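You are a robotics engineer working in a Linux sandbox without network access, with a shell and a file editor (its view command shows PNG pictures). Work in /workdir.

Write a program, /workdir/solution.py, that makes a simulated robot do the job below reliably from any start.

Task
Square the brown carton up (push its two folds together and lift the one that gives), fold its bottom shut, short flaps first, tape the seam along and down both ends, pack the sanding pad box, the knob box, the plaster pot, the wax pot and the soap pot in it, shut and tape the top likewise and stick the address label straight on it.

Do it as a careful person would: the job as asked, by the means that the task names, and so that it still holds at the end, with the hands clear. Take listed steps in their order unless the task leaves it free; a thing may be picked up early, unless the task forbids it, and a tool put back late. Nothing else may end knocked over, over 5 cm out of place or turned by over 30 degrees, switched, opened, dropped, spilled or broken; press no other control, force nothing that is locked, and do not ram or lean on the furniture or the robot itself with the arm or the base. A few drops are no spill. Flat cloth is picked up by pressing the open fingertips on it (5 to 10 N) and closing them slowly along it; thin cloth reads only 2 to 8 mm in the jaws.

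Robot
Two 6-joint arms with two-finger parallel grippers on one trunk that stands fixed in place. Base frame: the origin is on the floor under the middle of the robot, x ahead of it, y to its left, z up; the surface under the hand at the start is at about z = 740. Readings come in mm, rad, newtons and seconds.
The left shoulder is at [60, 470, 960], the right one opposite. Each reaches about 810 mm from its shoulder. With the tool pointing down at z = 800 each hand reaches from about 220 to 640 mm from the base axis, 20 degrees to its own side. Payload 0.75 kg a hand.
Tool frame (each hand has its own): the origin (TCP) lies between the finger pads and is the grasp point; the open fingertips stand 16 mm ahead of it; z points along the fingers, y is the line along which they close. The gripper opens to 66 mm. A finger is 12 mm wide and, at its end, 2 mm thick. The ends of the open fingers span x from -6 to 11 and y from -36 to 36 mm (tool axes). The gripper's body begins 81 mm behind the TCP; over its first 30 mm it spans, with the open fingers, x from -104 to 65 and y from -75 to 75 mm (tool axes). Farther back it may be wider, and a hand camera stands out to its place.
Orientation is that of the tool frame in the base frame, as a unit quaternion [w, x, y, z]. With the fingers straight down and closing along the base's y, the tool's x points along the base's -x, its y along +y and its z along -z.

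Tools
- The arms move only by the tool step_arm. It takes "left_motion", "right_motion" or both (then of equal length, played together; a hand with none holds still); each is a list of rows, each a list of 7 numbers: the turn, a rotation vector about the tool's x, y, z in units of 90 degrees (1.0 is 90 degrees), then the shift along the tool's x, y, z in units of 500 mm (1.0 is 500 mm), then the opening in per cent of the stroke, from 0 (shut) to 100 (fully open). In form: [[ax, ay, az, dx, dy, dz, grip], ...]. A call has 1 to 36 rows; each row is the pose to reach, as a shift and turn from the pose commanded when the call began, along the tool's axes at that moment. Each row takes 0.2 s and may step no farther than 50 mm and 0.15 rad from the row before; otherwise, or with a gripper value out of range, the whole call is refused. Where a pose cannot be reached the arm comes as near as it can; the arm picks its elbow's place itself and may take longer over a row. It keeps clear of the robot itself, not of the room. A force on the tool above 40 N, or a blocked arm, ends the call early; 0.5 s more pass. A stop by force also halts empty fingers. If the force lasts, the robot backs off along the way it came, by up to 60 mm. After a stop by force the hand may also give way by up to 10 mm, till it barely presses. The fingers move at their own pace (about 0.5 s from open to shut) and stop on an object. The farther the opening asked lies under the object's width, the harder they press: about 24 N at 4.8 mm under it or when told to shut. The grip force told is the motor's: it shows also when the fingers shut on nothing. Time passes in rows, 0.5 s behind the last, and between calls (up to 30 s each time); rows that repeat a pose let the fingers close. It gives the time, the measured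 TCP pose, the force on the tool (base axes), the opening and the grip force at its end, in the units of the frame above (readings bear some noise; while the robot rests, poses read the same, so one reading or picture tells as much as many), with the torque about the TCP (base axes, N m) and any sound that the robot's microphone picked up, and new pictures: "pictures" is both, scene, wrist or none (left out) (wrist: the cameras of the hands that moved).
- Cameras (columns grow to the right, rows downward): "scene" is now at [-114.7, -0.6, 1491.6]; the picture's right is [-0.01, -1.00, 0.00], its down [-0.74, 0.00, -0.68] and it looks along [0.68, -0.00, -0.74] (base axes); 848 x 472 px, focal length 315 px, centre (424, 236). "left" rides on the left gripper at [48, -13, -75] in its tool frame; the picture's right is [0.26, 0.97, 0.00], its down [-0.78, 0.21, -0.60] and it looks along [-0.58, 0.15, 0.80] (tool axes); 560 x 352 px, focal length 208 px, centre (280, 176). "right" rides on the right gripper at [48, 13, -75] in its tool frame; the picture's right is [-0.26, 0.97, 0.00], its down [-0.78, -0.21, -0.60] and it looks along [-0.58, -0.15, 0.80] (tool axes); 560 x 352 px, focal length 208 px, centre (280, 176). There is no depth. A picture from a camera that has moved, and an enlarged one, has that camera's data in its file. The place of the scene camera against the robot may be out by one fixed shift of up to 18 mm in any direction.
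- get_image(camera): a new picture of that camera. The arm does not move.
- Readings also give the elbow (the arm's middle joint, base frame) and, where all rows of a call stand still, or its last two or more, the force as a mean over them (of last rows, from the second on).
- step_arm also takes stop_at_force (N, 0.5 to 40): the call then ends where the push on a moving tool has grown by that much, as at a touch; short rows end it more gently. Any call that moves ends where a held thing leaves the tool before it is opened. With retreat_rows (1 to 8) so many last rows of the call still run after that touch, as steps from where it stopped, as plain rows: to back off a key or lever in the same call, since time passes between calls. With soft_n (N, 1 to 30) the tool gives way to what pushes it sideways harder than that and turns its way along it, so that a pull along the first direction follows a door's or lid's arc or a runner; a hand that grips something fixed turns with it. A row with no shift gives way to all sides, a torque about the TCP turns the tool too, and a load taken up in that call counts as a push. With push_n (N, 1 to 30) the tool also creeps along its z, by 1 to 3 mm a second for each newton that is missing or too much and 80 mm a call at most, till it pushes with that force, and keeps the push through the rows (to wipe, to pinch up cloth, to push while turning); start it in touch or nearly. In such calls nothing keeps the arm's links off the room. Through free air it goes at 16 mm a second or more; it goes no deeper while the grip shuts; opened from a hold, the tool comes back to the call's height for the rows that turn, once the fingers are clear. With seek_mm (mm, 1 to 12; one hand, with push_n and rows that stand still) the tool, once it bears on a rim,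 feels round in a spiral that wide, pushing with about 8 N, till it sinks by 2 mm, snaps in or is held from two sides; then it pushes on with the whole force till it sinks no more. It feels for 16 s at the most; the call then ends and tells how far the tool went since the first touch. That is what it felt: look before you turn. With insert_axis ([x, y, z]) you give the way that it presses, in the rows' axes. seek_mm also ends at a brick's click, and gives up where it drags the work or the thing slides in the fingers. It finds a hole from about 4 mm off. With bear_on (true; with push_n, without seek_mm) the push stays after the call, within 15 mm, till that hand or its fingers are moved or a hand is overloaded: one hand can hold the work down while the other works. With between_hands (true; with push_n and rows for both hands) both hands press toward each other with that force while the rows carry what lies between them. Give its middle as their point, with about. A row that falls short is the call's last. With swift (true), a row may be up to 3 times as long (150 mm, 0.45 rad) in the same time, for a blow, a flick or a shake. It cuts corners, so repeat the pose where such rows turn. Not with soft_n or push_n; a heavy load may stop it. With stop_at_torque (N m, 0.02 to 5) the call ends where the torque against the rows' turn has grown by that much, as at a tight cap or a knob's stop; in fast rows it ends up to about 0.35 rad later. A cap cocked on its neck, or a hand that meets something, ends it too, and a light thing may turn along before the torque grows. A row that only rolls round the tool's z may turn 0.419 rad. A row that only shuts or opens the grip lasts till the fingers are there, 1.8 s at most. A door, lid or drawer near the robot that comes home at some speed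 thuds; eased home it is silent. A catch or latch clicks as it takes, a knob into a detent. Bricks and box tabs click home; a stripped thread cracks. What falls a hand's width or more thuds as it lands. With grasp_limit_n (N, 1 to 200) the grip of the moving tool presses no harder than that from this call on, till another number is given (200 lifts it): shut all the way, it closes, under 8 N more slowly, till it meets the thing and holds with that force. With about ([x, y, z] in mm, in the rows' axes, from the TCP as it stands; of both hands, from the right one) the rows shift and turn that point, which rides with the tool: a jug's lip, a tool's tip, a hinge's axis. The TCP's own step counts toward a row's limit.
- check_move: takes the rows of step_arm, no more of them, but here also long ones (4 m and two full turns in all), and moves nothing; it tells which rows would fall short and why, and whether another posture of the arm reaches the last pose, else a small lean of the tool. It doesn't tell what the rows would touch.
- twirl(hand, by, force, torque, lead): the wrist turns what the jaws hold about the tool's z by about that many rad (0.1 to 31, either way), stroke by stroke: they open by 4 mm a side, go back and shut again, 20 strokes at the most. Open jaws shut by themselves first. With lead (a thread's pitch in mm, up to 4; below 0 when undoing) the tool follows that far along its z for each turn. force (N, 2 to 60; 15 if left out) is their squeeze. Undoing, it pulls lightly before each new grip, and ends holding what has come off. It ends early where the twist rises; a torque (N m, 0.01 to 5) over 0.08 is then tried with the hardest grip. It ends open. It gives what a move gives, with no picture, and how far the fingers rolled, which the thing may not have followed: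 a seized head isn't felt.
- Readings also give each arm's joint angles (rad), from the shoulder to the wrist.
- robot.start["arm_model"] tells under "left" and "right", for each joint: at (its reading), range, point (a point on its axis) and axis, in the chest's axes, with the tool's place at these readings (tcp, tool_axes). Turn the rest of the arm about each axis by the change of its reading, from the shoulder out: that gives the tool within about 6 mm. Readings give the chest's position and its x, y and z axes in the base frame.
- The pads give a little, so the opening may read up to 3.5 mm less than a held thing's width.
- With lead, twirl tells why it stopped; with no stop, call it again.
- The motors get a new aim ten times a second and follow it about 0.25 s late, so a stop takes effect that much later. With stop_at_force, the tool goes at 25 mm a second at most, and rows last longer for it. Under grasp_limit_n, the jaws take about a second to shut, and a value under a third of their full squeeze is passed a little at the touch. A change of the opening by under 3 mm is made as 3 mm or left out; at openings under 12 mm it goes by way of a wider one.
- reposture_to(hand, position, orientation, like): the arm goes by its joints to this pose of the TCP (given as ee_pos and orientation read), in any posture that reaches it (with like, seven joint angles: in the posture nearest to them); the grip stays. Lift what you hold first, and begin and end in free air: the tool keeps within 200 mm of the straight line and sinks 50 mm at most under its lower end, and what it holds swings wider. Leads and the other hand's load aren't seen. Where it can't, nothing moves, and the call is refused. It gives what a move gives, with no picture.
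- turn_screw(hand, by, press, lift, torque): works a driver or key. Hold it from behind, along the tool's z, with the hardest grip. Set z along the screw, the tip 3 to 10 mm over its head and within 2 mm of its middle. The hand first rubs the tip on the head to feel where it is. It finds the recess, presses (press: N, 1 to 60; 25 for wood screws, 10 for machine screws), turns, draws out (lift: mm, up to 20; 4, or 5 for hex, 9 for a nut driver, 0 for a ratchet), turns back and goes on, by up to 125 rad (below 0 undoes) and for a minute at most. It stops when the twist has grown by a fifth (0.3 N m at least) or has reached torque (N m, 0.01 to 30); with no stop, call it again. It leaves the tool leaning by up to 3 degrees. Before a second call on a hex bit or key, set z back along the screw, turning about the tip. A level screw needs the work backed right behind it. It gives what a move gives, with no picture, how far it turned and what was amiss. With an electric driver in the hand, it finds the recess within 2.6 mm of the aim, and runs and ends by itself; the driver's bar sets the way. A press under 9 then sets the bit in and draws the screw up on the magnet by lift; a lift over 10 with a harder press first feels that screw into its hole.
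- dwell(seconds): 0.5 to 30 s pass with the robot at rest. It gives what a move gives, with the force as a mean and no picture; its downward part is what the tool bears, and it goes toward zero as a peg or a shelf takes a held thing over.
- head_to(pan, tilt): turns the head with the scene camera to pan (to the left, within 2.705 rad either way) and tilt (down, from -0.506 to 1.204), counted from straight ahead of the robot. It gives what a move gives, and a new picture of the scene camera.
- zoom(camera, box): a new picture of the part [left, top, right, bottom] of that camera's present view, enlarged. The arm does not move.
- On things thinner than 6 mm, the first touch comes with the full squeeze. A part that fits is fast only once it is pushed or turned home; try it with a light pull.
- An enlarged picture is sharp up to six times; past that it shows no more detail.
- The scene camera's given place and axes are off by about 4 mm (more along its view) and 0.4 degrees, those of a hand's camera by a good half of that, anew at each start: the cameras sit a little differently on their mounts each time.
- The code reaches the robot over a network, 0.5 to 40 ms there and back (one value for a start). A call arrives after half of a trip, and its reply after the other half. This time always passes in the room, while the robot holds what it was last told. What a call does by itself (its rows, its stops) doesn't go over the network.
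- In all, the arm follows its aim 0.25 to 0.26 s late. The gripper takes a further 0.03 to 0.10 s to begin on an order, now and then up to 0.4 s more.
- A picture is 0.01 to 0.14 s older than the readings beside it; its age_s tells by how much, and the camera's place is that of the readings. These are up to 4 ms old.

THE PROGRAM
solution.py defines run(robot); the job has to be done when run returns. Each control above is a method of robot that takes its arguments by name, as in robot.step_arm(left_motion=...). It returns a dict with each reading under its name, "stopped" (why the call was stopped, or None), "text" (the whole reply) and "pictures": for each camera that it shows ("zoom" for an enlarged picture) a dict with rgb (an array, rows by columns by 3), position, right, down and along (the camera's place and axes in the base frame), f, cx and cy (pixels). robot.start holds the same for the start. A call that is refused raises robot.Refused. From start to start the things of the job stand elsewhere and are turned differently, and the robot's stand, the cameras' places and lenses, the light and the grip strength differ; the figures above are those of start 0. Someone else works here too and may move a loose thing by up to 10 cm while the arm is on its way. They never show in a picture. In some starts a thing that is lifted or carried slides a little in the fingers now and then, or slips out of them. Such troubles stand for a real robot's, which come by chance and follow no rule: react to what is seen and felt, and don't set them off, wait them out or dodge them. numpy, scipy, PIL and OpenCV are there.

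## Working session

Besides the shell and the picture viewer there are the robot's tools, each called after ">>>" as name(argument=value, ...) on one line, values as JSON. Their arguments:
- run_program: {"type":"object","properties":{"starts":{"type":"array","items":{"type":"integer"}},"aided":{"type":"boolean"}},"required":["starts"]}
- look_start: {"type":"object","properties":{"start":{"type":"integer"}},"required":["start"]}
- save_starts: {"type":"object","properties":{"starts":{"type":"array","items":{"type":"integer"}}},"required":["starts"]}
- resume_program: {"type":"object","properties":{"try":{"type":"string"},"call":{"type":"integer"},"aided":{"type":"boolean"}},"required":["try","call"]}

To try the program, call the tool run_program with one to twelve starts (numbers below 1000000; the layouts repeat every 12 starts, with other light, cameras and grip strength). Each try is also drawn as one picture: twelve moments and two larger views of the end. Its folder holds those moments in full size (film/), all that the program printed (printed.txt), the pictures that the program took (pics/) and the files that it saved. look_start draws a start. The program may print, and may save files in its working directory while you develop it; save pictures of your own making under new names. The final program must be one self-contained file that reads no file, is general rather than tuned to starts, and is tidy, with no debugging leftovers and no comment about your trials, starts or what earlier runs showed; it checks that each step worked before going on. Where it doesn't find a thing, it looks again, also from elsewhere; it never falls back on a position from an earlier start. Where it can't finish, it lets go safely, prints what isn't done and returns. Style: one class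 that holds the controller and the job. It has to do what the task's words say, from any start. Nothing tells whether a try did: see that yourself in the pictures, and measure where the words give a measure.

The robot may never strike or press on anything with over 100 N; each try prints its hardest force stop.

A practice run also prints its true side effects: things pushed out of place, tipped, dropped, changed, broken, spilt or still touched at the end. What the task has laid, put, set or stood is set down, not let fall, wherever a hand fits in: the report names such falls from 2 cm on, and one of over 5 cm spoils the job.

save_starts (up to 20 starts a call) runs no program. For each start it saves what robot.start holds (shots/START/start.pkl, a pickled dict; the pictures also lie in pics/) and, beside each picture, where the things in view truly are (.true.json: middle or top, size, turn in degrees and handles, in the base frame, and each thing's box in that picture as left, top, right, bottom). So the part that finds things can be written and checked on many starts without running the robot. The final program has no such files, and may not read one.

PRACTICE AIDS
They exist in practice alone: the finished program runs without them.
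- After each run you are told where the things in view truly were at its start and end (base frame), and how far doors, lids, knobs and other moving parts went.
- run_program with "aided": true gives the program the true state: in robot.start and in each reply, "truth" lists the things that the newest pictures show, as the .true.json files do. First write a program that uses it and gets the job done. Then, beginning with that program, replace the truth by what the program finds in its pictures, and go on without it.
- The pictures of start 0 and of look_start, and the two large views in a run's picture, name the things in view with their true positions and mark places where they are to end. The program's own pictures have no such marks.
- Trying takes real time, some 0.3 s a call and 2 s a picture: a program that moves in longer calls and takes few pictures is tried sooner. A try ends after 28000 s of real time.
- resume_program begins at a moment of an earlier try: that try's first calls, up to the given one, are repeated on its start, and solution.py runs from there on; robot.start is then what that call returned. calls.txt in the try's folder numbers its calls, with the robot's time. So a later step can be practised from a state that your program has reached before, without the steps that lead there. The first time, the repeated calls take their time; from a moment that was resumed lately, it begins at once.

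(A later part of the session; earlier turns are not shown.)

```bash
cd /workdir && cat src/50_square.py src/55_fold.py
```

```text
    # ---------------------------------------------------------------- squaring up

    @staticmethod
    def poke(flat, hand, along, height, lean=15, grip=100.0, push=0 * Z):
        """The outer fingertip so far from the flat carton's left fold, with the hand leaning outwards."""
        side, u = SIDE[hand], flat.R[:, 0]
        R = frame(heading(azimuth_of(u) + 90 - 90 * side, 90 - lean), y=-u)
        return tip_at(flat.p + flat.R @ vec(along - 120, -36, height), R, grip, push, vec(2, 0.33 * side * grip, 16))

    def room_to_square(self, flat, goods, gun):
        """How near the hands and the folds come to other things when the carton is opened where it lies."""
        ways = [self.poke(flat, *stage) for stage in (('left', -9, 4), ('left', 14, 0, 30), ('right', 419, 8))]
        hands = np.concatenate([way.p + hand_outline(66) @ way.R.T for way in ways])
        folds = flat.p + np.array(list(product((-120, 291), range(-135, 136, 15), [0]))) @ flat.R.T
        return min(room_round(goods + gun, hands), room_round(goods, folds) - 25, room_round(gun, folds) + 4)

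    def slide_flat(self, flat, goal):
        """Press two fingertips on the flat carton and draw it over the table."""
        def tips(f, above, force=0.0):
            R = turn(Z, f * azimuth_of(flat.R.T @ goal.R[:, 0])) @ flat.R
            return {hand: tip_at(flat.p + f * (goal.p - flat.p) + R @ vec(along, 0, height + above),
                                 R @ frame(heading(90, 80), x=-Y), 0.0, -force * Z)
                    for hand, along, height in zip(HANDS, (-85, 240), (8, 13))}

        self.enter(**self.per_hand([tips(0, 120), tips(0, 0), tips(1, 0)]), grip=0.0)
        self.move(**tips(0, 15))
        self.settle(*HANDS, within=3)
        self.move(**self.per_hand([tips(0, 0), tips(0, 0, 6)]), step=6)
        self.move(**tips(1, 0, 6), step=8)
        for _ in range(2):
            self.shift(**{hand: (way.p - self.pose(hand)[0]) * (X + Y) for hand, way in tips(1, 0).items()}, step=4)
        self.move(**self.per_hand([tips(1, 8), tips(1, 120)]))
        self.park()

    def make_room(self):
        """Slide the flat carton to where the hands fit beside both folds."""
        goods, gun = list(self.see_goods(GOODS).items()), self.see_gun()
        gun = [(part, Way(gun.p + gun.R @ place, gun.R)) for part, place in GUN_PARTS]
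        places = [Way(vec(x, y, TABLE), turn(Z, yaw))
                  for x, y, yaw in product(range(420, 460, 8), range(20, 140, 4), range(-99, -83, 3))]
        goal = max(places, key=lambda place: min(self.room_to_square(place, goods, gun), 20)
                   - 0.1 * abs(place.p[0] - 436) - 0.4 * abs(azimuth_of(place.R[:, 0]) + 90))
        enough = min(self.room_to_square(goal, goods, gun) - 5, 8)
        for _ in range(3):
            flat = self.see_flat()
            near = np.linalg.norm(flat.p - goal.p) < 12 and abs(azimuth_of(flat.R.T @ goal.R[:, 0])) < 3
            if near and self.room_to_square(flat, goods, gun) > enough:
                return flat
            self.slide_flat(flat, goal)
        return self.see_flat()

    def open_flat(self, flat):
        """Push the folds together, lift the right one, and bend the walls over until they stay square."""
        u, table = flat.R[:, 0], dict.fromkeys(HANDS, 0.0)

        def poke(hand, along, height, *arguments, **options):
            return self.poke(flat, hand, along, height + table[hand], *arguments, **options)

        def outer_tip(hand):
            return self.point(hand, vec(2, 33 * SIDE[hand], 16))

        def opened(angle, force, lean=43, grip=0.0):
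            c, s = np.cos(np.radians(angle)), np.sin(np.radians(angle))
            slid = np.clip(175 - (62 * c / s if 170 * s > 62 else 170 * c), 2, 100)
            return dict(left=poke('left', slid - 2 * s, 3 - min(angle / 4, 4), lean, grip, force * u),
                        right=poke('right', slid + 240 + 170 * c, 4 + 170 * s,
                                   push=-force * unit((240 + 170 * c) * u + 170 * s * Z)))

        paths = {hand: [poke(hand, along, height) for height in (130, 14)] for hand, along in zip(HANDS, (-9, 419))}
        self.enter(**paths, grip=100.0)
        self.move(**paths)
        self.settle(*HANDS)
        for hand in HANDS:
            if not self.touch(hand, -30 * Z):
                raise Trouble('the table is not felt beside the carton')
            table[hand] = outer_tip(hand)[2] - TABLE
        for off in (9, 1):
            self.move(poke('left', -off, 3), poke('right', 410 + off, 10), step=3)
            self.settle(*HANDS, within=0.8)
        for force in (4, 12):
            self.move(Way(push=force * u), Way(push=-force * u))
        apart = np.linalg.norm(outer_tip('left') - outer_tip('right'))
        first = [opened(*stage, 100) for stage in ((2, 12, 15), (7, 12, 15), (12, 10, 22), (20, 8, 30), (28, 6, 38))]
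        self.move(**self.per_hand(first[1:]), step=6)
        if np.linalg.norm(outer_tip('left') - outer_tip('right')) > apart - 5:
            self.move(**self.per_hand(first[::-1]), step=8)
            self.move(**{hand: path[::-1] for hand, path in paths.items()}, step=10)
            raise Trouble('the carton only tilts')
        self.move(**opened(35, 4, 43, 100), step=8)
        self.move(**opened(35, 4), ramp=True)
        self.move(**self.per_hand([opened(*stage) for stage in ((50, 2), (70, 1), (90, 0), (100, 0))]), step=8)
        self.move(right=Way(push=-4 * Z))
        self.move(Way(self.arms['left'].way.p - 25 * u + 8 * Z), opened(110, 0)['right']._replace(push=-4 * Z), step=6)
        self.shift(left=-30 * u + 120 * Z)
        self.shift(left=-60 * u + 60 * Z)
        self.move(right=[opened(angle, 0)['right']._replace(push=-4 * Z) for angle in (120, 130, 136)], step=8)
        self.wait(25)
        self.move(right=[opened(angle, 0)['right'] for angle in (125, 110, 95, 80)], step=10)
        self.shift(right=90 * u + 80 * Z)
        self.park()
        self.carton = Way(flat.p + 105 * u, flat.R)

    def square_up(self):
        self.open_flat(self.make_room())
        if self.see_sleeve() < 74:
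            raise Trouble('the carton does not stay square')

    # ---------------------------------------------------------------- turning the carton over

    @staticmethod
    def pinch(centre, height, azimuth, roll=90, depth=28, grip=0.0, dips=(0, -25)):
        """Both hands on the ends of two short flaps, which reach to 131 mm from this middle of the carton."""
        R = turn(Z, azimuth) @ turn(X, -roll)
        return {hand: tip_at(vec(*centre, TABLE + height) + R @ vec(-SIDE[hand] * 121.75, depth - 131, 0),
                             R @ frame(heading(90, dip), x=-Z), grip) for hand, dip in zip(HANDS, dips)}

    def stand_up(self):
        """Take the lying sleeve by its short bottom flaps, stand it bottom up and turn it to the work place."""
        start, azimuth, lying, middle = self.carton.p[:2], azimuth_of(self.carton.R[:, 0]), vec(440, -10), vec(385, -15)
        approach = [self.pinch(start, height, azimuth, 0, depth, 80, (42, 42))
                    for height, depth in ((230, -30), (135, -20), (88.5, 28))]
        rolling = [self.pinch(lying + f * (middle - lying), 88.5 * np.cos(f * np.pi / 2) + 135 * np.sin(f * np.pi / 2)
                              + 36 * np.sqrt(f * (1 - f)), -90, 90 * f, dips=(20, 20)) for f in np.linspace(0, 1, 7)]
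        self.enter(**self.per_hand(approach + rolling), grip=80)
        self.move(**approach[1])
        self.settle(*HANDS, within=2.5)
        self.move(**approach[2], step=15)
        self.move(Way(grip=0.0), Way(grip=0.0))
        self.move(**self.pinch(lying, 88.5, -90, 0, dips=(42, 42)), step=8, swing=2)
        self.carton = Way(vec(*lying, TABLE), turn(Z, -90))
        self.move(Way(grip=45.0), Way(grip=45.0))
        self.move(**self.pinch(lying, 88.5, -90, 0, grip=45.0, dips=(20, 20)))
        self.move(**rolling[0])
        self.move(**self.per_hand(rolling[1:-1]), step=20, swing=5)
        self.move(**rolling[-1], step=8, swing=3)
        self.move(Way(grip=45.0), Way(grip=45.0))
        self.carton = Way(vec(*middle, TABLE) + 5 * X, turn(Z, -89))
        self.move(**self.pinch(self.carton.p[:2], 135, -89, grip=45.0))
        self.carry_round(BOTTOM_UP)
        self.see_carton(BOTTOM_UP + WALL + FLAP)

    def carry_round(self, base):
        """Shut the fingers on the upright short flaps and set the carton down at its work place."""
        start, azimuth, goal, height = self.carton.p[:2], azimuth_of(self.carton.R[:, 0]), WORK_PLACE[base], base + 52.5
        path = [self.pinch(start + f * (goal - start), height + up, azimuth + f * (WORK_AZIMUTH - azimuth))
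                for f, up in ((0, 0), (0, 12), (0.25, 12), (0.5, 12), (0.75, 12), (1, 12), (1, -1))]
        self.move(**path[0])
        self.move(**self.per_hand(path[1:-1]), step=20, swing=5)
        self.carton = Way(vec(*goal, TABLE), turn(Z, WORK_AZIMUTH))
        self.move(**path[-1], step=5)
        self.move(Way(grip=60.0), Way(grip=60.0))
        self.move(**self.pinch(goal, height, WORK_AZIMUTH, depth=-50, grip=60.0), step=20)
        self.park()

    def put_in_place(self, base):
        """Look at the open carton, and carry it to its work place unless it stands there."""
        for _ in range(3):
            carton = self.see_carton(base + WALL + FLAP)
            place, azimuth = carton.p[:2], azimuth_of(carton.R[:, 0])
            if np.linalg.norm(place - WORK_PLACE[base]) < 12 and abs(azimuth - WORK_AZIMUTH) < 4:
                return carton
            above = [self.pinch(place, base + 52.5, azimuth, depth=depth, grip=100.0) for depth in (-50, -18, 28)]
            self.enter(**self.per_hand(above), grip=100.0)
            self.move(**above[1])
            self.settle(*HANDS, within=2.5)
            self.move(**above[2], step=15)
            self.carry_round(base)
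        raise Trouble('the carton does not come to its work place')

    def turn_over(self):
        """Take two opposite corners of the carton in the open fingers and roll it over about that diagonal."""
        diagonal, middle, line, low, high = unit((-101.5, 64, 0)), vec(410, -15), 102.0, 82, 106

        def corners(centre, height, azimuth, f=0.0, force=6.0, out=0.0):
            R = turn(Z, azimuth - azimuth_of(diagonal)) @ turn(diagonal, -180 * f)
            return {hand: tip_at(vec(*centre, TABLE + height) + SIDE[hand] * (120 + out) * R @ diagonal,
                                 R @ frame(heading(48 - 90 * SIDE[hand], 34 - 68 * f), x=Z), 100.0,
                                 -SIDE[hand] * force * R @ diagonal) for hand in HANDS}

        carton = self.see_carton(BOTTOM_UP + WALL + CARD)
        start, azimuth = carton.p[:2], azimuth_of(carton.R @ diagonal)
        approach = [corners(start, height, azimuth, 0, 0, out) for height, out in ((290, 62), (high, 50), (high, 12))]
        rolling = [corners(start, high + 25, azimuth)]
        rolling += [corners(middle, np.interp(f, [0, 0.2, 0.6, 1], [175, 218, 218, 115]), line, f)
                    for f in np.linspace(0, 1, 13)]
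        leave = [corners(middle, height, line, 1, force, out) for height, force, out in (
            (low + 1, 6, 0), (low + 2, 0, 0), (low + 5, 0, 45), (200, 0, 65), (290, 0, 40))]
        self.enter(**self.per_hand(approach + rolling + leave), grip=100.0)
        self.move(**self.per_hand(approach[:2]))
        self.move(**approach[2], step=15)
        self.settle(*HANDS, within=2.5)
        self.move(**self.per_hand([corners(start, high, azimuth, 0, force) for force in (0, 3, 6)]), step=4)
        self.move(**self.per_hand(rolling), step=14)
        self.carton = Way(vec(*middle, TABLE), turn(Z, line + azimuth_of(diagonal)))
        self.move(**leave[0], step=6)
        self.move(**self.per_hand(leave[1:3]), step=12)
        self.move(**self.per_hand(leave[3:]))
        self.park()
        self.see_carton(UPRIGHT + WALL + FLAP)

    # ---------------------------------------------------------------- folding the flaps

    @staticmethod
    def fork(rim, hand, tip, roll, gap, dip=36, finger=-1, push=(0, 0, 0), splay=0, flap=-1):
        """The open fingers astride the near (-1) or far (1) long flap, pointing in from the hand's own end.

        tip is where the inner (-1) or outer (1) finger ends: so far in from the end, in from the hinge of the
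        long flap and above it; push is along the same axes. A roll lifts the outer finger over the inner one.
        """
        axes, sense = np.c_[SIDE[hand] * rim.R[:, 0], -flap * rim.R[:, 1], Z], SIDE[hand] * flap
        R = frame(heading(azimuth_of(axes[:, 0]) + SIDE[hand] * splay, dip), x=-Z) @ turn(Z, sense * roll)
        return tip_at(rim.p + axes @ (tip - vec(120, 85, 0)), R, gap / 0.66, axes @ push,
                      vec(2, sense * finger * gap / 2, 16))

    def spread_long_flaps(self, rim):
        """Bend the long flaps outwards a little, so that the corners of the short ones pass between them."""
        path = [{hand: self.fork(rim, hand, (120, inside, up), 0, 36, 48, flap=SIDE[hand]) for hand in HANDS}
                for inside, up in ((16, 135), (16, 68), (0, 68), (-20, 66), (0, 68), (12, 68), (12, 135))]
        self.enter(**self.per_hand(path), grip=55.0)
        self.move(**path[1], step=20)
        self.settle(*HANDS, within=2.5)
        self.move(**self.per_hand(path[2:4]), step=6)
        self.move(**self.per_hand(path[4:]), step=12)

    def see_rim(self, base, flaps=CARD):
        """The middle between the hinges of the upper flaps."""
        carton = self.see_carton(base + WALL + flaps, None, 45)
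        return Way(carton.p + (base + WALL - 0.5) * Z, carton.R)

    def fold_flaps(self, base):
        """Fold the short flaps and hold them down until a long one lies on them; the left hand ends holding all."""
        rim = self.see_rim(base, FLAP)
        # The empty carton is held in place by a firm press; in the full one the short flaps must clear the goods.
        down, press = ((38, 47, -3), 14) if base else ((38, 47, 0), 6)

        def both(*arguments, **options):
            return {hand: self.fork(rim, hand, *arguments, **options) for hand in HANDS}

        def short(angle, radius, roll, force=0.0):
            c, s = np.cos(np.radians(angle)), np.sin(np.radians(angle))
            return both((radius * s - 7 * c, 47, radius * c + 9 * s - 4), roll, 66, push=(force * c, 0, -force * s),
                        splay=np.interp(angle, [-15, 60], [8, 0]))

        def far_long(angle, roll, force, radius=64):
            c, s = np.cos(np.radians(angle)), np.sin(np.radians(angle))
            return self.fork(rim, 'left', (65, radius * s - 4 * c, radius * c + 6 * s), roll, 66, 42, 1,
                             (0, force * c, -force * s), flap=1)

        shorts = [short(-8, 135, 5), short(-12, 62, 10), short(0, 62, 10), short(30, 58, 12, 3), short(60, 50, 18, 4),
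                  short(85, 42, 25, 6), both(down, 30, 66, push=(0, 0, -press))]
        near_long = [self.fork(rim, 'right', down, roll, gap, push=(0, 0, -press))
                     for roll, gap in ((50, 66), (65, 66), (80, 66), (92, 66), (92, 50))]
        leave = [self.fork(rim, 'left', tip, roll, 66)
                 for tip, roll in (((36, 52, 10), 25), ((-25, 56, 42), 20), ((-30, 75, 120), 0))]
        self.spread_long_flaps(rim)
        self.move(**self.per_hand(shorts[:2]))
        self.settle(*HANDS, within=2.5)
        self.move(**self.per_hand(shorts[2:]), step=10)
        self.move(right=near_long, swing=4, ramp=True)
        self.move(left=leave[:2], step=12)
        self.move(left=[leave[2], far_long(-10, -20, 0, radius=120), far_long(-18, -20, 0)])
        self.move(left=[far_long(0, -25, 0), far_long(20, -25, 1), far_long(45, -20, 3)], step=10)
        rim = self.see_rim(base)
        self.move(left=far_long(50, 0, 4, radius=71), step=8, swing=4)
        p = self.pose('right')[0]
        self.move(right=[Way(p + rim.R @ out, None, 100.0, 0 * Z) for out in ((3, 9, 16), (55, 13, 42), (75, 0, 58))],
                  step=8, ramp=True)
        self.move(left=self.fork(rim, 'left', (60, 82, 3), 0, 52, 42, 0, (0, 0, -12)), step=8, ramp=True)
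        self.shift(right=vec(-40, -140, 60))
        self.park('right')

    def hold_shut(self, base):
        """See that the left hand holds the long flaps down astride the seam, or press them down anew."""
        for _ in range(3):
            rim = self.see_rim(base)
            along, aside, up = (self.point('left') - rim.p) @ rim.R
            if abs(along + 60) < 20 and abs(aside) < 14 and up < 13:
                return Way(rim.p + 2.5 * Z, rim.R)
            if up < 70:
                self.move(left=Way(self.pose('left')[0] + (90 - up) * Z, push=0 * Z), step=12)
            above, shut = (self.fork(rim, 'left', (60, 85, up), 0, gap, 42, 0, (0, 0, -force))
                           for up, gap, force in ((80, 66, 0), (3, 52, 12)))
            self.enter(left=[above, shut], grip=100.0)
            self.settle('left')
            self.move(left=shut, step=8, ramp=True)
        raise Trouble('the flaps do not shut')
```

```bash
cd /workdir && cat src/60_tape.py src/70_pack.py src/90_run.py; cat dev/harness.py dev/e1.py dev/e2.py dev/e3.py dev/mk.sh dev/lg.sh
```

```text
    # ---------------------------------------------------------------- taping

    @staticmethod
    def over_handle(gun, height, grip=None, back=0.0):
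        """The right hand over the lying gun's handle, with its large camera towards the handle's end."""
        return Way(gun.p + gun.R @ (HANDLE + vec(back, 0, height)), frame(-Z, x=gun.R[:, 0]), grip)

    def take_gun(self):
        """Lift the gun by its handle; its head sinks until the handle rests against the gripper."""
        arm = self.arms['right']
        for _ in range(3):
            gun = self.see_gun()
            self.enter(right=[self.over_handle(gun, height) for height in (230, -6)], grip=70.0)
            self.move(right=self.over_handle(gun, 70))
            self.settle('right')
            seen = self.gun_below(gun)
            if seen:
                gun = seen
                self.move(right=self.over_handle(gun, -6), step=12)
                self.settle('right')
                self.move(right=Way(grip=0.0))
                if 17 < self.width('right') < 27:
                    break
                self.move(right=Way(grip=70.0))
            self.move(right=self.over_handle(gun, 230))
            self.park('right')
        else:
            raise Trouble('the tape gun could not be gripped')
        self.gun = gun
        self.move(right=[self.over_handle(gun, height, back=back)
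                         for back, height in ((15, 60), (45, 120), (75, 165), (75, 260))], step=12)
        arm.contact, arm.weight, arm.bias = GUN_IN_HAND.p + GUN_IN_HAND.R @ ROLLER, 4.0, np.zeros(6)

    @staticmethod
    def gun_way(roller, travel, tilt, push=0 * Z):
        """The way point that holds the gun's roller there, with the handle leading at this tilt."""
        s, c = np.sin(np.radians(tilt)), np.cos(np.radians(tilt))
        R = np.c_[-s * Z - c * travel, c * Z - s * travel, np.cross(Z, travel)] @ GUN_IN_HAND.R.T
        return tip_at(roller, R, None, push, GUN_IN_HAND.p + GUN_IN_HAND.R @ ROLLER)

    def put_gun_back(self):
        """Set the gun's head on the table and lower the handle until the gun lies where it lay."""
        arm, gun = self.arms['right'], self.gun
        path = [self.over_handle(gun, height, back=back) for back, height in ((75, 260), (75, 165), (75, 135))]
        self.enter(right=path)
        self.move(right=path[1], step=20)
        self.settle('right', within=3)
        self.move(right=path[2], step=8)
        arm.weight, arm.contact = 0.0, np.zeros(3)
        self.move(right=[self.over_handle(gun, height, back=back) for back, height in ((36, 92), (9, 46), (-3, 8))],
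                  step=10)
        self.settle('right', within=3)
        self.move(right=self.over_handle(gun, -4, back=-5), step=4)
        self.move(right=Way(grip=70.0))
        self.gun = None
        self.move(right=self.over_handle(gun, 200), step=25)
        self.park('right')

    def draw_tape(self, rim):
        """Roll the tape up the right end, along the seam and down the left end, and tear it off there."""
        u, aside = rim.R[:, 0], np.zeros(3)

        def roller(along, up, tilt, inward=0.0, down=0.0):
            return self.gun_way(rim.p + rim.R @ (vec(along, 0, up) + aside), -u, tilt,
                                rim.R @ vec(-np.sign(along) * inward, 0, -down))

        def roll(*stages, step=5, steer=Y):
            self.move(right=[roller(*stage) for stage in stages], step=step)
            along, up = stages[-1][:2]
            reached = (self.point('right', self.arms['right'].contact) - rim.p) @ rim.R
            aside[:] = np.clip(aside - 0.7 * steer * (reached - vec(along, 0, up)), -22, 22)

        def steady(along, across, up, azimuth=-54, dip=45, grip=0.0, force=0.0):
            return tip_at(rim.p + rim.R @ vec(along, across, up), rim.R @ frame(heading(azimuth, dip), x=-Z), grip,
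                          -force * Z)

        self.enter(right=[roller(190, 30, 85), roller(150, -58, 85)])
        self.move(right=[roller(175, -20, 85), roller(150, -58, 85)], step=15)
        self.settle('right')
        roll((135.5, -58, 85), (135.5, -58, 85, 4), step=4)
        roll((135.5, -8, 85, 4))
        roll((135.5, 0, 85, 3.5), (132, 8.5, 84, 2.5, 4), (123.5, 12, 80, 0, 6), step=4)
        roll((114, 12, 55, 0, 8), (90, 12, 55, 0, 8), step=4)
        roll((54, 12, 55, 0, 8))
        self.move(left=[steady(-78, 0, 18, 0, 42, 85.0), steady(-100, 15, 40, 0, 42), steady(-100, 100, 45, 0, 55),
                        steady(-70, 110, 45, -40, 58), steady(-10, 66, 25)], step=20)
        self.move(left=steady(-10, 62, 0, force=10), step=6)
        roll((-30, 12, 55, 0, 8), step=8)
        roll((-105, 12, 48, 0, 8), step=8)
        roll((-123.5, 12, 44, 0, 8), (-133, 9, 40, 0, 6), (-136, 2, 40, 0, 3), (-137, -6, 40, 0, 1), step=4)
        aside[1:] += -6, -12
        roll((-135.5, -9, 40, 5), steer=Y + Z)
        for up in (-22, -40, -58):
            roll((-135.5, up, 40, 5), step=4, steer=Y + Z)
        roll((-135.5, -58, 58, 3))
        self.move(right=[roller(-175, -45, 65), roller(-205, 10, 74)], step=10)
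        self.move(left=steady(-10, 90, 40), right=roller(-190, 50, 78))
        self.shift(left=vec(-20, 150, 60))
        self.park('left')
        self.move(right=roller(150, 60, 85))

    def seal(self, base):
        """Fold the upper flaps shut and tape them."""
        self.put_in_place(base)
        self.fold_flaps(base)
        rim = self.hold_shut(base)
        self.take_gun()
        self.draw_tape(rim)
        self.put_gun_back()
        self.see_carton(base + WALL + CARD)

    # ---------------------------------------------------------------- packing

    @staticmethod
    def carry(start, end):
        """A way from over the goods to over the carton, which rises above the flaps first."""
        spin = from_rotvec(rotvec(end.R @ start.R.T) / 4)
        return [Way(vec(*(0.75 * start.p + 0.25 * end.p)[:2], end.p[2]), spin @ start.R), end]

    def plan_packing(self, good, standing, carton):
        """The way points that take a good, from the side where the hand has most room, and set it in its place."""
        pose, lift, up = standing[good], max(14, good.size[2] - 21) * Z, TABLE + WALL + FLAP
        others = [(other, standing[other]) for other in standing if other != good]
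        target = carton.p + carton.R @ good.place + lift
        R = carton.R @ frame(heading(good.yaw, 90 - good.lean), x=-heading(good.yaw))
        clear = up + 6 - ((hand_outline(0) - FINGERTIP) @ R.T)[48:, 2].min()
        inside = [tip_at(vec(*target[:2], up + 22) + lift - 20 * carton.R[:, 0], turn(carton.R[:, 1], -14) @ R),
                  tip_at(vec(*target[:2], clear), R), tip_at(target + 9 * Z, R), tip_at(target, R)]
        options, sides = [], range(0, 360, 15 if good.round else 180 if good.size[0] > 60 else 90)
        for side, more in product(sides, (0, 8) if good.round else (0, -8, -14)):
            azimuth = azimuth_of(pose.R[:, 0]) + side
            R = frame(heading(azimuth, 90 - good.lean - more), x=-heading(azimuth))
            grasp = tip_at(pose.p + lift, R)
            before = Way(grasp.p - 70 * R[:, 2], R)
            room = room_round(others, np.concatenate([p + hand_outline(66) @ R.T for p in np.linspace(before.p, grasp.p, 6)]))
            path = [Way(before.p + 80 * Z, R), before, grasp, Way(grasp.p + 120 * Z, R)]
            margin = ease('left', path + self.carry(path[3], inside[0]) + inside)
            if margin > 0:
                width = good.size[0 if side % 180 else 1]
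                options.append((min(room, 20) + 40 * min(margin, 0.3) - 1.5 * abs(more), width, more, path))
        if not options:
            raise Trouble(f'the {good.name} is out of reach')
        _, width, more, path = max(options, key=lambda option: option[0])
        sunk = good.size[0] / 2 * np.sin(np.radians(abs(more))) * Z
        return width, path, inside[:2] + [Way(way.p + sunk / 2, way.R) for way in inside[2:]]

    def pack(self, good):
        """Take a good from where it stands and set it down in the carton."""
        carton = self.put_in_place(UPRIGHT)
        standing = self.see_goods(GOODS[GOODS.index(good):])
        width, (above, before, grasp, high), inside = self.plan_packing(good, standing, carton)
        self.enter(left=[above], grip=100.0)
        self.move(left=before)
        self.settle('left')
        views = self.look_from('left'), self.look_at(standing[good].p + 30 * Z, (160, 160, 80))
        if max(self.fit_good(view, good, standing[good], 5, 3)[1] for view in views) < 0.25:
            raise Trouble(f'the {good.name} is no longer where it was seen')
        self.move(left=grasp, step=15)
        self.settle('left')
        self.move(left=Way(grip=0.0))
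        if not -5 < self.width('left') - width < 3:
            raise Trouble(f'the {good.name} is not between the fingers')
        self.move(left=[high] + self.carry(high, inside[0]))
        self.move(left=inside[1], step=20)
        self.settle('left')
        self.move(left=inside[2], step=15)
        self.settle('left')
        self.move(left=inside[3], step=3)
        self.move(left=Way(grip=min(100.0, (width + 9) / 0.66)))
        self.move(left=inside[1], step=15)
        self.move(left=inside[0])
        self.park('left')

    # ---------------------------------------------------------------- labelling

    @staticmethod
    def label_hold(label, shift, grip, back=0.0, dip=12, tilt=0):
        """The right hand on the corner of a label's free end, coming in from the side."""
        along = heading(75, dip)
        return tip_at(label.p + label.R @ (vec(-47, -22, 0) + shift - back * along),
                      label.R @ turn(Y, -tilt) @ frame(along, y=Z), grip)

    def take_label(self):
        """Pinch the end of the label that stands out from the feeder, and draw it off."""
        label = self.see_label(Way(vec(420, -470, TABLE + 75), np.eye(3)), 200)
        path = [self.label_hold(label, 110 * Z, 50.0, 60), self.label_hold(label, 0, 50.0, 45), self.label_hold(label, 0, 50.0)]
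        self.enter(right=path, grip=50.0)
        self.move(right=path[1])
        self.settle('right')
        if not self.find_label(self.look_at(label.p, (200, 200, 0)), label, 5):
            raise Trouble('the label is no longer where it was seen')
        self.move(right=path[2], step=10)
        self.settle('right')
        self.move(right=Way(grip=0.0))
        self.move(right=[self.label_hold(label, shift, 0.0)
                         for shift in ((-8, 0, 5), (-20, 0, 20), (-28, 0, 50), (-30, 0, 100))], step=6)
        self.shift(right=90 * Z)

    def stick_label(self):
        """Lay the label on the near long flap, along the seam, and press it on all over."""
        carton = self.see_carton(UPRIGHT + WALL + CARD)
        place = Way(carton.p + carton.R @ vec(0, -42, WALL + 2), carton.R)

        def hold(up, grip=0.0, back=0.0, dip=10, tilt=0):
            return self.label_hold(Way(place.p, place.R @ turn(Z, 2)), (1, 7, up), grip, back, dip, tilt)

        def press(along, across, up=0.0, force=0.0):
            return tip_at(place.p + place.R @ vec(along, across, up), place.R @ frame(heading(-25, 55), y=-heading(-25)),
                          0.0, -force * Z)

        def dab(along, across):
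            return [press(along, across, 9), press(along, across), *2 * [press(along, across, 0, 4)], press(along, across, 9)]

        self.take_label()
        self.enter(right=[hold(120, dip=4, tilt=10), hold(8)])
        self.move(right=hold(40, dip=4, tilt=10))
        self.settle('right')
        self.move(right=[hold(18, dip=6, tilt=6), hold(8)], step=4)
        self.settle('right')
        self.enter(left=[press(0, 22, 110), press(48, 22)], grip=0.0)
        self.move(left=press(0, 22, 12))
        self.settle('left')
        self.move(left=dab(0, 22) + dab(24, 22) + dab(44, 22) + dab(44, 0) + dab(24, 0) + dab(5, 5)[:-1], step=10)
        self.move(right=hold(13, 20.0), ramp=True, step=2)
        self.move(right=hold(13, 20.0, 28), step=5)
        self.move(right=[hold(60, 20.0, 40), hold(120, 20.0, 50)])
        self.park('right')
        self.move(left=press(5, 5, 9))
        for row, across in enumerate((30, 10, -10, -30)):
            self.move(left=[way for along in np.linspace(48, -48, 7) * (-1) ** row for way in dab(along, across)], step=18)
        self.shift(left=110 * Z)
        self.park('left')
        label = self.see_label(place, 30)
        if abs(azimuth_of(self.see_carton(UPRIGHT + WALL + CARD).R.T @ label.R[:, 0])) > 8:
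            print('The label is not straight.')

    # ---------------------------------------------------------------- the job

    def withdraw(self):
        """Ease off, set down what is held, and take both hands out of the way."""

    def attempt(self, name, step, *arguments):
        """Do a step, up to three times; tell whether it worked."""
        for _ in range(1):
            try:
                step(*arguments)
                return True
            except (Trouble, self.robot.Refused) as trouble:
                print(f'Trying to {name}: {trouble}.')
                self.withdraw()
        return False

    def work(self):
        """Do the job step by step, and tell what is not done."""
        steps = [('calibrate the cameras', self.calibrate), ('square the carton up', self.square_up),
                 ('stand the carton bottom up', self.stand_up), ('shut and tape the bottom', self.seal, BOTTOM_UP),
                 ('turn the carton over', self.turn_over), *((f'pack the {good.name}', self.pack, good) for good in GOODS),
                 ('shut and tape the top', self.seal, UPRIGHT), ('stick the label on', self.stick_label)]
        for done, step in enumerate(steps):
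            if not self.attempt(*step):
                print('Not done:', ', '.join(name for name, *_ in steps[done:]))
                return


def run(robot):
    Packer(robot).work()

# ======================= dev harness =======================
import json, pickle, time, os, sys, glob
from PIL import Image
np.set_printoptions(precision=1, suppress=True, linewidth=200)
_log = open('log.txt', 'w', buffering=1)
_print = print; DRY = False; OBST = {}
def print(*a): _print(*a, file=_log)
class _P(pickle.Pickler):
    def persistent_id(s, o): return (type(o).__name__, tuple(o)) if isinstance(o, tuple) and hasattr(o, '_fields') else None
class _U(pickle.Unpickler):
    def persistent_load(s, i): return globals()[i[0]](*i[1])
def _f(v): return '(' + ','.join(f'{x:.0f}' for x in v) + ')'
def _caller():
    f = sys._getframe(2); skip = ('call', 'move', 'shift', 'touch', 'roll', 'fit', 'found', '<lambda>', '<genexpr>', '<listcomp>', '<dictcomp>', 'find')
    while f.f_code.co_name in skip: f = f.f_back
    return f.f_code.co_name, f.f_lineno - f.f_code.co_firstlineno
class Dev(Packer):
    TRACE = ('slide_flat', 'open_flat', 'stand_up', 'carry_round', 'turn_over', 'fold_flaps', 'hold_shut', 'spread_long_flaps', 'take_gun', 'draw_tape', 'put_gun_back', 'pack', 'take_label', 'stick_label')
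    def __init__(s, robot, load=None, stop=99):
        s.n = 0; s.truth = {}; s.t0 = time.time(); s.done = 0
        Packer.__init__(s, robot); s.note(robot.start)
        if load: s.__dict__.update(_U(open('/workdir/runs/' + load + '.pkl', 'rb')).load())
        for a in s.arms.values(): a.__dict__.setdefault('load', None)
        s.stop = stop; s.count = 0
    def note(s, o):
        for t in o.get('truth') or []: s.truth[t['name']] = t
    def call(s, control, **k):
        o = Packer.call(s, control, **k); s.n += 1; s.note(o)
        if o.get('stopped'): print(f'   [{s.n}] STOPPED', o['stopped'][:200])
        if control in ('step_arm', 'dwell'):
            for l in o['text'].split('\n'):
                if l.strip() and not l.lower().startswith(('t:', 'stop', 'left_', 'right_', 'chest', 'head', 'left joints', 'right joints')): print(f'   [{s.n}] !!', l[:200])
        return o
    def save(s, name):
        with open(name + '.pkl', 'wb') as f: _P(f).dump({k: v for k, v in s.__dict__.items() if k not in ('robot', 'reading', 't0', 'dbg')})
        print('== saved', name, 'at call', s.n, 't', s.reading['t'], 'wall', round(time.time() - s.t0))
    def attempt(s, name, *a):
        s.count += 1
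        if s.count <= s.done or s.count > s.stop: return True
        print('== step', s.count, name); ok = Packer.attempt(s, name, *a)
        if ok: s.done = s.count; s.save(f'c{s.count}')
        else: print('== FAILED', name); s.trace('fail', 0, HANDS)
        return ok
    def keep(s, view, name):
        Image.fromarray(view.rgb).save(name + '.png'); pickle.dump((tuple(view._replace(rgb=None)), s.truth), open(name + '.view', 'wb')); return view
    def search(s, name, centre, size, find, hand=None):
        def traced(view):
            s.keep(view, f'{s.n:03}_see'); s.scores = []; r = find(view)
            o = r if isinstance(r, dict) else {0: r if isinstance(r, Way) or r is None else r[0]}
            print(f'[{s.n}] see {name}', ' '.join('None' if w is None else f'{_f(w.p[:2])}{azimuth_of(w.R[:, 0]):.1f}' for w in o.values()), f'{max(s.scores):.2f}', r[1] if type(r) is tuple else '', '| true', s.true_of(name)); return r
        return Packer.search(s, name, centre, size, traced, hand)
    def fit(s, *a, **k):
        r = Packer.fit(s, *a, **k); s.__dict__.setdefault('scores', []).append(r[1]); f = _caller()[0]
        if f in ('fit_good', 'gun_below', 'find_label') and a[3] in (5, 14): s.keep(a[0], f'{s.n:03}_chk{len(s.scores) % 2}'); print(f'      check {(r[0].p - a[2].p)[:2]} {r[1]:.2f}')
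        return r
    def true_of(s, name):
        t = s.truth
        if name in ('carton', 'opened carton'):
            for a, b in (('brown carton left wall', 'brown carton right wall'), ('brown carton', 'brown carton back wall')):
                if a in t and b in t: return _f((vec(*t[a]['centre']) + t[b]['centre'])[:2] / 2) + str(t['brown carton']['yaw'])
        k = {'flat carton': 'brown carton', 'tape gun': 'red tape gun', 'label': 'address label'}.get(name, name)
        return _f(t[k]['centre'][:2]) + str(t[k]['yaw']) if k in t else '?'
    def move(s, left=None, right=None, **k):
        f, line = _caller()
        try: Packer.move(s, left, right, **k)
        finally:
            if f in s.TRACE and not DRY: s.trace(f, line, [h for h, w in zip(HANDS, (left, right)) if w is not None])
    def trace(s, f, line, hands):
        t = f'[{s.n}] {f}:{line}'
        for h in hands:
            p, R = s.pose(h); a = s.arms[h]; c = p + R @ a.contact if a.contact.any() else s.point(h)
            if s.carton is not None and f in ('fold_flaps', 'hold_shut', 'spread_long_flaps', 'draw_tape', 'pack', 'stick_label'): c = (c - s.carton.p) @ s.carton.R
            t += f' | {h[0]}{_f(c)} e{_f(p - a.way.p)}{np.degrees(np.linalg.norm(rotvec(R @ a.way.R.T))):.0f}d F{_f(s.reading[h + "_ft_force"])} w{s.width(h):.0f}'
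        if not hasattr(s, 'overview'): return print(t)
        s.truth = {k: v for k, v in s.truth.items() if 'carton' not in k}
        centre, size = ((430, 0, 850), (330, 520, 250))
        if f in ('take_gun', 'put_gun_back', 'take_label'): centre, size = (420, -320, 850), (330, 420, 250)
        if f == 'pack': centre, size = (450, 180, 850), (330, 700, 250)
        v = s.look_at(vec(*centre), size); Image.fromarray(v.rgb).save(f'{s.n:03}_{f[:5]}{line}.jpg', quality=88); T = s.truth
        c = T.get('brown carton')
        if c and f not in ('take_gun', 'put_gun_back', 'take_label', 'pack'):
            t += f" || {_f(c['centre'])}{c['yaw']:.0f}/{c['tilt']} " + ' '.join(''.join(w[0] for w in k.split()[2:4]) + str(round(v['now'], 1 if abs(v['now']) < 4 else None)) for k, v in sorted(T.items()) if 'now' in v and (abs(v['now']) > 0.7) and not (k.endswith('wall') and 'left' not in k))
        if f in ('take_gun', 'put_gun_back', 'draw_tape') and 'red tape gun' in T and 'right' in hands:
            g = T['red tape gun']; p, R = s.pose('right'); G, H = vec(*g['centre']), vec(*g['handles'][0])
            if f == 'draw_tape' and s.carton is not None:
                d = unit(G - H); c = R @ GUN_IN_HAND.R[:, 2]; c = unit(c - d * (c @ d)); a = turn(c, -11.25) @ d
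                t += f" ROL{_f((G + 141.5 * a - 50.5 * np.cross(c, a) - s.carton.p) @ s.carton.R)}"
            else: t += f" gun{_f((G - p) @ R)}{_f((H - p) @ R)}"
        if f == 'pack' and c and s.carton is not None:
            t += ' || ' + ' '.join(f"{g.name[:3]}{_f((vec(*k['centre']) - g.size[2] / 2 * Z - s.carton.p) @ s.carton.R)}{k['tilt']}" for g in GOODS if (k := T.get(g.name)) and k['centre'][1] < 230)
        if 'label' in f and (k := T.get('address label')): t += f" lab{_f(k['centre'])}{k['yaw']:.0f}/{k['tilt']}"
        print(t)
def run(robot):
    Dev(robot,stop=5).work()
def run(robot):
    Dev(robot,load='062_start7/c10',stop=12).work()
class Fine(Dev):
    def move(s, left=None, right=None, **k):
        f, line = _caller()
        if f == 'draw_tape' and left is None and line in (22, 23, 31, 33, 35, 36, 37):
            rows = s.rows_through({'right': [right] if isinstance(right, Way) else right}, k.get('step', 30), 6.5, False)['right']
            for w in rows:
                Packer.move(s, None, w); s.trace(f, line, ['right'])
        else:
            try: Packer.move(s, left, right, **k)
            finally:
                if f == 'draw_tape': s.trace(f, line, ['right'])
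    def put_gun_back(s): s.stop = 0; raise Trouble('end')
def run(robot):
    Fine(robot,load='062_start7/c10',stop=11).work()
#!/bin/bash
# mk.sh [exp files] -> dev build; no args -> final build
cd /workdir
if [ $# -eq 0 ]; then cat src/[0-9]*.py > solution.py; else cat src/[0-8]*.py dev/harness.py "$@" > solution.py; fi
python -m py_compile solution.py
#!/bin/bash
# lg.sh run start from-pattern [lines]
cat /workdir/runs/$1_start$2/log.txt | grep -v "^Not done" | sed 's/ w66//g; s/spread_long_flaps/spread/; s/fold_flaps/fold/; s/open_flat/open/; s/; the commanded.*//' | sed -E "s/ (bb|fb|lb|rb)(89|90)//g" | sed -n "/$3/,\$p" | cut -c1-${W:-175} | head -n ${4:-40}
```

```bash
cd /workdir && ls runs | tail -12 && W=200 dev/lg.sh 066 7 'take_gun' 130
```

```text
057_start7
058_start4
058_start7
058_start9
059_start7
060_start7
061_start7
062_start7
063_start7
064_start7
065_start7
066_start7
```

```bash
cd /workdir && cat dev/dry.py dev/ed.py; cat runs/065_start7/printed.txt | head -20; ls runs/065_start7 | head -50
```

```text
"""kinematic dry run of the job on the layouts: python dev/dry.py [starts]"""
import os, sys, builtins, traceback
sys.path.insert(0,'/workdir/dev'); import lays
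src=''.join(open(f).read() for f in sorted(lays.glob.glob('/workdir/src/[0-8]*.py'))); G={'__name__':'sol'}
exec(compile(src,'solution.py','exec'),G); globals().update({k:v for k,v in G.items() if not k.startswith('__')}); G['DEAD_BAND']=0*DEAD_BAND; G['STIFFNESS']=STIFFNESS*1e3
def hull(h,q,grip):
    p,R=forward(h,q); g=grip*.33; S=[]
    for s in (-1,1):
        for z,r in ((14,3),(0,7),(-20,12),(-45,20)): S.append((vec(2,s*(g+r),z),r))
        for y in (20,55): S.append((vec(0,s*y,-88),21))
    S+=[(vec(55,-13*SIDE[h],-78),13),(vec(35,-8*SIDE[h],-95),10),(vec(-82,0,-110),32),(vec(-40,0,-125),22),(vec(0,0,-130),28),(vec(0,0,-165),32),(vec(0,0,-200),36)]
    held=GUN_IN_HAND
    if h=='right' and F.b.arms[h].weight:
        S+=[(held.p+held.R@vec(38+28*np.cos(a),9.5+28*np.sin(a),0),27) for a in np.arange(6)*1.047]+[(held.p+held.R@vec(141.5,-50.5,c),12) for c in (-16,0,16)]+[(held.p+held.R@vec(a,b,0),14) for a,b in ((-140,-18.5),(-110,-18.5),(100,-25))]
    C=[p+R@c for c,r in S]; r=[r for c,r in S]
    W=p-R[:,2]*199.7; E=SHOULDER*vec(1,SIDE[h],1)+about(2,-SIDE[h]*q[0])@about(1,q[1])@UPPER_ARM
    for f in (.15,.3,.45,.6,.8,1): C.append(W+f*(E-W)); r.append(32)
    return np.array(C),np.array(r,float)
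class Fake:
    Refused=ZeroDivisionError
    def __init__(s): s.q={h:PARKED.copy() for h in HANDS}; s.g={h:100. for h in HANDS}; s.t=0; s.n=0; s.start=s.reply(); s.flags={}
    def reply(s,stopped=None):
        o=dict(t=round(s.t,1),stopped=stopped,text='')
        for h in HANDS:
            p,R=forward(h,s.q[h]); x,y,z,w=Rotation.from_matrix(R).as_quat()
            o.update({h+'_ee_pos':p,h+'_orientation':[w,x,y,z],h+'_joint angles':np.insert(s.q[h],2,0),h+'_grip_width':s.g[h]*.66,h+'_ft_force':[0,0,0]})
        return o
    def dwell(s,seconds): s.t+=seconds; return s.reply()
    def step_arm(s,**k):
        s.n+=1; rows={h:k[h+'_motion'] for h in HANDS if h+'_motion' in k}; P0={h:forward(h,s.q[h]) for h in rows}
        st=[f for f in traceback.extract_stack() if f.filename=='solution.py']; swinging=any(f.name=='swing_to' for f in st)
        fr=[f for f in st if f.name not in ('call','move','shift','touch','swing_to','enter','park','settle','roll')][-1]; where=f'{s.b.stepname[-6:]} {fr.name}:{fr.lineno}'
        def flag(key,v): s.flags[where,key]=min(s.flags.get((where,key),1e9),v)
        N=len(next(iter(rows.values()))); prev=dict(P0)
        if 'stop_at_force' in k: N=4
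        for i in range(N):
            for h in rows:
                r=np.array(rows[h][i]); p,R=P0[h][0]+P0[h][1]@r[3:6]*500,P0[h][1]@from_rotvec(r[:3]*np.pi/2)
                if np.linalg.norm(p-prev[h][0])>50 or np.linalg.norm(rotvec(R.T@prev[h][1]))>.15: flag(h+' ROWSTEP',-np.linalg.norm(p-prev[h][0]))
                prev[h]=p,R; q=inverse(h,p,R)
                if abs(q-s.q[h]).max()>.4: flag(h+' jump',-abs(q-s.q[h]).max())
                s.q[h]=q; s.g[h]=r[6]; m=np.minimum(q-JOINT_MIN,JOINT_MAX-q)
                if m.min()<.06: flag(h+f' limit{m.argmin()+1}',m.min())
            H={h:hull(h,s.q[h],s.g[h]) for h in HANDS}
            d=(np.linalg.norm(H['left'][0][:,None]-H['right'][0][None],axis=2)-H['left'][1][:,None]-H['right'][1][None]).min()
            if d<15: flag('HANDS',d)
            for h in rows:
                C,r=H[h]; d=(np.linalg.norm(np.maximum(C[:,[0,2]]-(190,833),0),axis=1)-r).min()
                if d<22: flag(h+' deck',d)
                d=(C[:,2]-r)[C[:,0]>240].min(initial=999)-740
                if d<-3: flag(h+' table',d)
                for name,(w,size) in s.b.obstacles().items():
                    if not swinging and (name=='carton' or (name,fr.name) in (('gun','take_gun'),('gun','put_gun_back'),('handle','take_gun'),('handle','put_gun_back'),('feeder','take_label')) or name[:4]==s.b.stepname[9:13]): continue
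                    L=(C-vec(*w.p[:2],TABLE+size[2]/2))@w.R; e=np.maximum(abs(L)-vec(*size)/2,0)
                    if name=='gun' or 'pot' in name: e=np.c_[np.maximum(np.hypot(L[:,0],L[:,1])-size[0]/2,0),e[:,2]]
                    d=(np.linalg.norm(e,axis=1)-r).min()
                    if d<(18 if swinging else 6): flag(h+' '+name+' swing'*swinging,d)
        s.t+=N*.2+.5
        return s.reply('touch' if 'stop_at_force' in k else None)
class Mock(Packer):
    def setup(s,L):
        s.L=L; s.goods={g:L.goods[h] for g,h in zip(GOODS,lays.GOODS)}; s.flat=L.flat; s.size=None; s.w=0
    def attempt(s,name,*a):
        s.stepname=name; ok=Packer.attempt(s,name,*a)
        if name.startswith('pack'): s.goods.pop(a[1])
        return ok
    def obstacles(s):
        o={g.name:(w,(*g.size[:2],g.size[2]+9)) for g,w in s.goods.items()}; L=s.L
        o['feeder']=(Way(L.label.p+25*L.label.R[:,0],L.label.R),(118,120,75)); o['leaflet']=(Way(vec(760,-20,0),np.eye(3)),(170,480,260))
        if s.gun is None: o['gun']=(Way(L.gun.p+L.gun.R@ROLL,L.gun.R),(106,106,58)); o['handle']=(Way(L.gun.p+L.gun.R@vec(-88,-18.5,0),L.gun.R),(130,22,43))
        if s.size and s.carton: o['carton']=(s.carton,s.size)
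        return o
    def calibrate(s): pass
    def settle(s,*a,**k): pass
    def look_at(s,*a): pass
    look_from=look_at
    def see_flat(s): return s.flat
    def slide_flat(s,flat,goal): Packer.slide_flat(s,flat,goal); s.flat=goal; print('   goal',goal.p[:2],round(azimuth_of(goal.R[:,0])),end=' ')
    def see_sleeve(s): s.size=(247,270,177); return 86
    def carry_round(s,base): s.size=(247,177,base+189); Packer.carry_round(s,base)
    def see_carton(s,height,*a): s.size=(247,177,height); return s.carton
    def see_goods(s,goods): return {g:s.goods[g] for g in goods}
    def see_gun(s): s.w=22; return s.L.gun
    def gun_below(s,g): return g
    def point(s,h,c=FINGERTIP): s.k=getattr(s,'k',0)+1; return Packer.point(s,h,c)
    def see_label(s,guess,reach): return s.L.label if reach>100 else guess
    def find_label(s,v,g,r): return g
    def fit_good(s,v,good,g,*a): return g,1
    def plan_packing(s,*a): r=Packer.plan_packing(s,*a); s.w=r[0]; return r
    def width(s,h): return s.w
    def __getattr__(s,n):
        if n.startswith('check_'): return lambda *a,**k: None
        raise AttributeError(n)
for n in dir(Packer):
    if n.startswith('check_'): setattr(Mock,n,lambda *a,**k:True)
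ALL={}
for st in (list(map(int,sys.argv[1:])) or range(12)):
    F=Fake(); F.b=Mock(F); F.b.setup(lays.layout(st)); print(st,end=' '); F.b.work(); print('t',round(F.t),'calls',F.n)
    for k,v in F.flags.items(): ALL.setdefault(k,[]).append(f'{st}:{v:.2f}' if 'limit' in k[1] or 'jump' in k[1] else f'{st}:{v:.0f}')
for k,v in ALL.items(): print(*k,' '.join(v) if len(v)<7 else f'{len(v)}x {min(v,key=lambda x:float(x.split(":")[1]))}')
import os; os.chdir('/workdir')
def sub(p,a,b):
    s=open(p).read(); assert s.count(a)==1,(p,a,s.count(a)); open(p,'w').write(s.replace(a,b))
def between(p,a,b,new):
    s=open(p).read(); i=s.index(a); j=s.index(b,i); open(p,'w').write(s[:i]+new+s[j:])
474_see.png
474_see.view
475_see.png
475_see.view
478_sprea5.jpg
483_sprea7.jpg
485_sprea8.jpg
487_fold_26.jpg
491_fold_28.jpg
493_fold_29.jpg
496_fold_30.jpg
498_fold_31.jpg
500_fold_32.jpg
501_see.png
501_see.view
503_fold_34.jpg
505_fold_36.jpg
507_fold_38.jpg
509_fold_39.jpg
511_see.png
511_see.view
512_see.png
512_see.view
515_take_6.jpg
518_chk0.png
518_chk0.view
520_take_11.jpg
522_take_13.jpg
524_take_22.jpg
527_draw_19.jpg
532_draw_21.jpg
534_draw_22.jpg
536_draw_23.jpg
538_draw_24.jpg
540_draw_25.jpg
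542_draw_26.jpg
544_draw_28.jpg
546_draw_29.jpg
548_draw_30.jpg
550_draw_31.jpg
552_draw_33.jpg
554_draw_35.jpg
556_draw_35.jpg
558_draw_35.jpg
560_draw_36.jpg
562_draw_37.jpg
564_draw_38.jpg
566_draw_39.jpg
569_draw_41.jpg
572_put_g5.jpg
```

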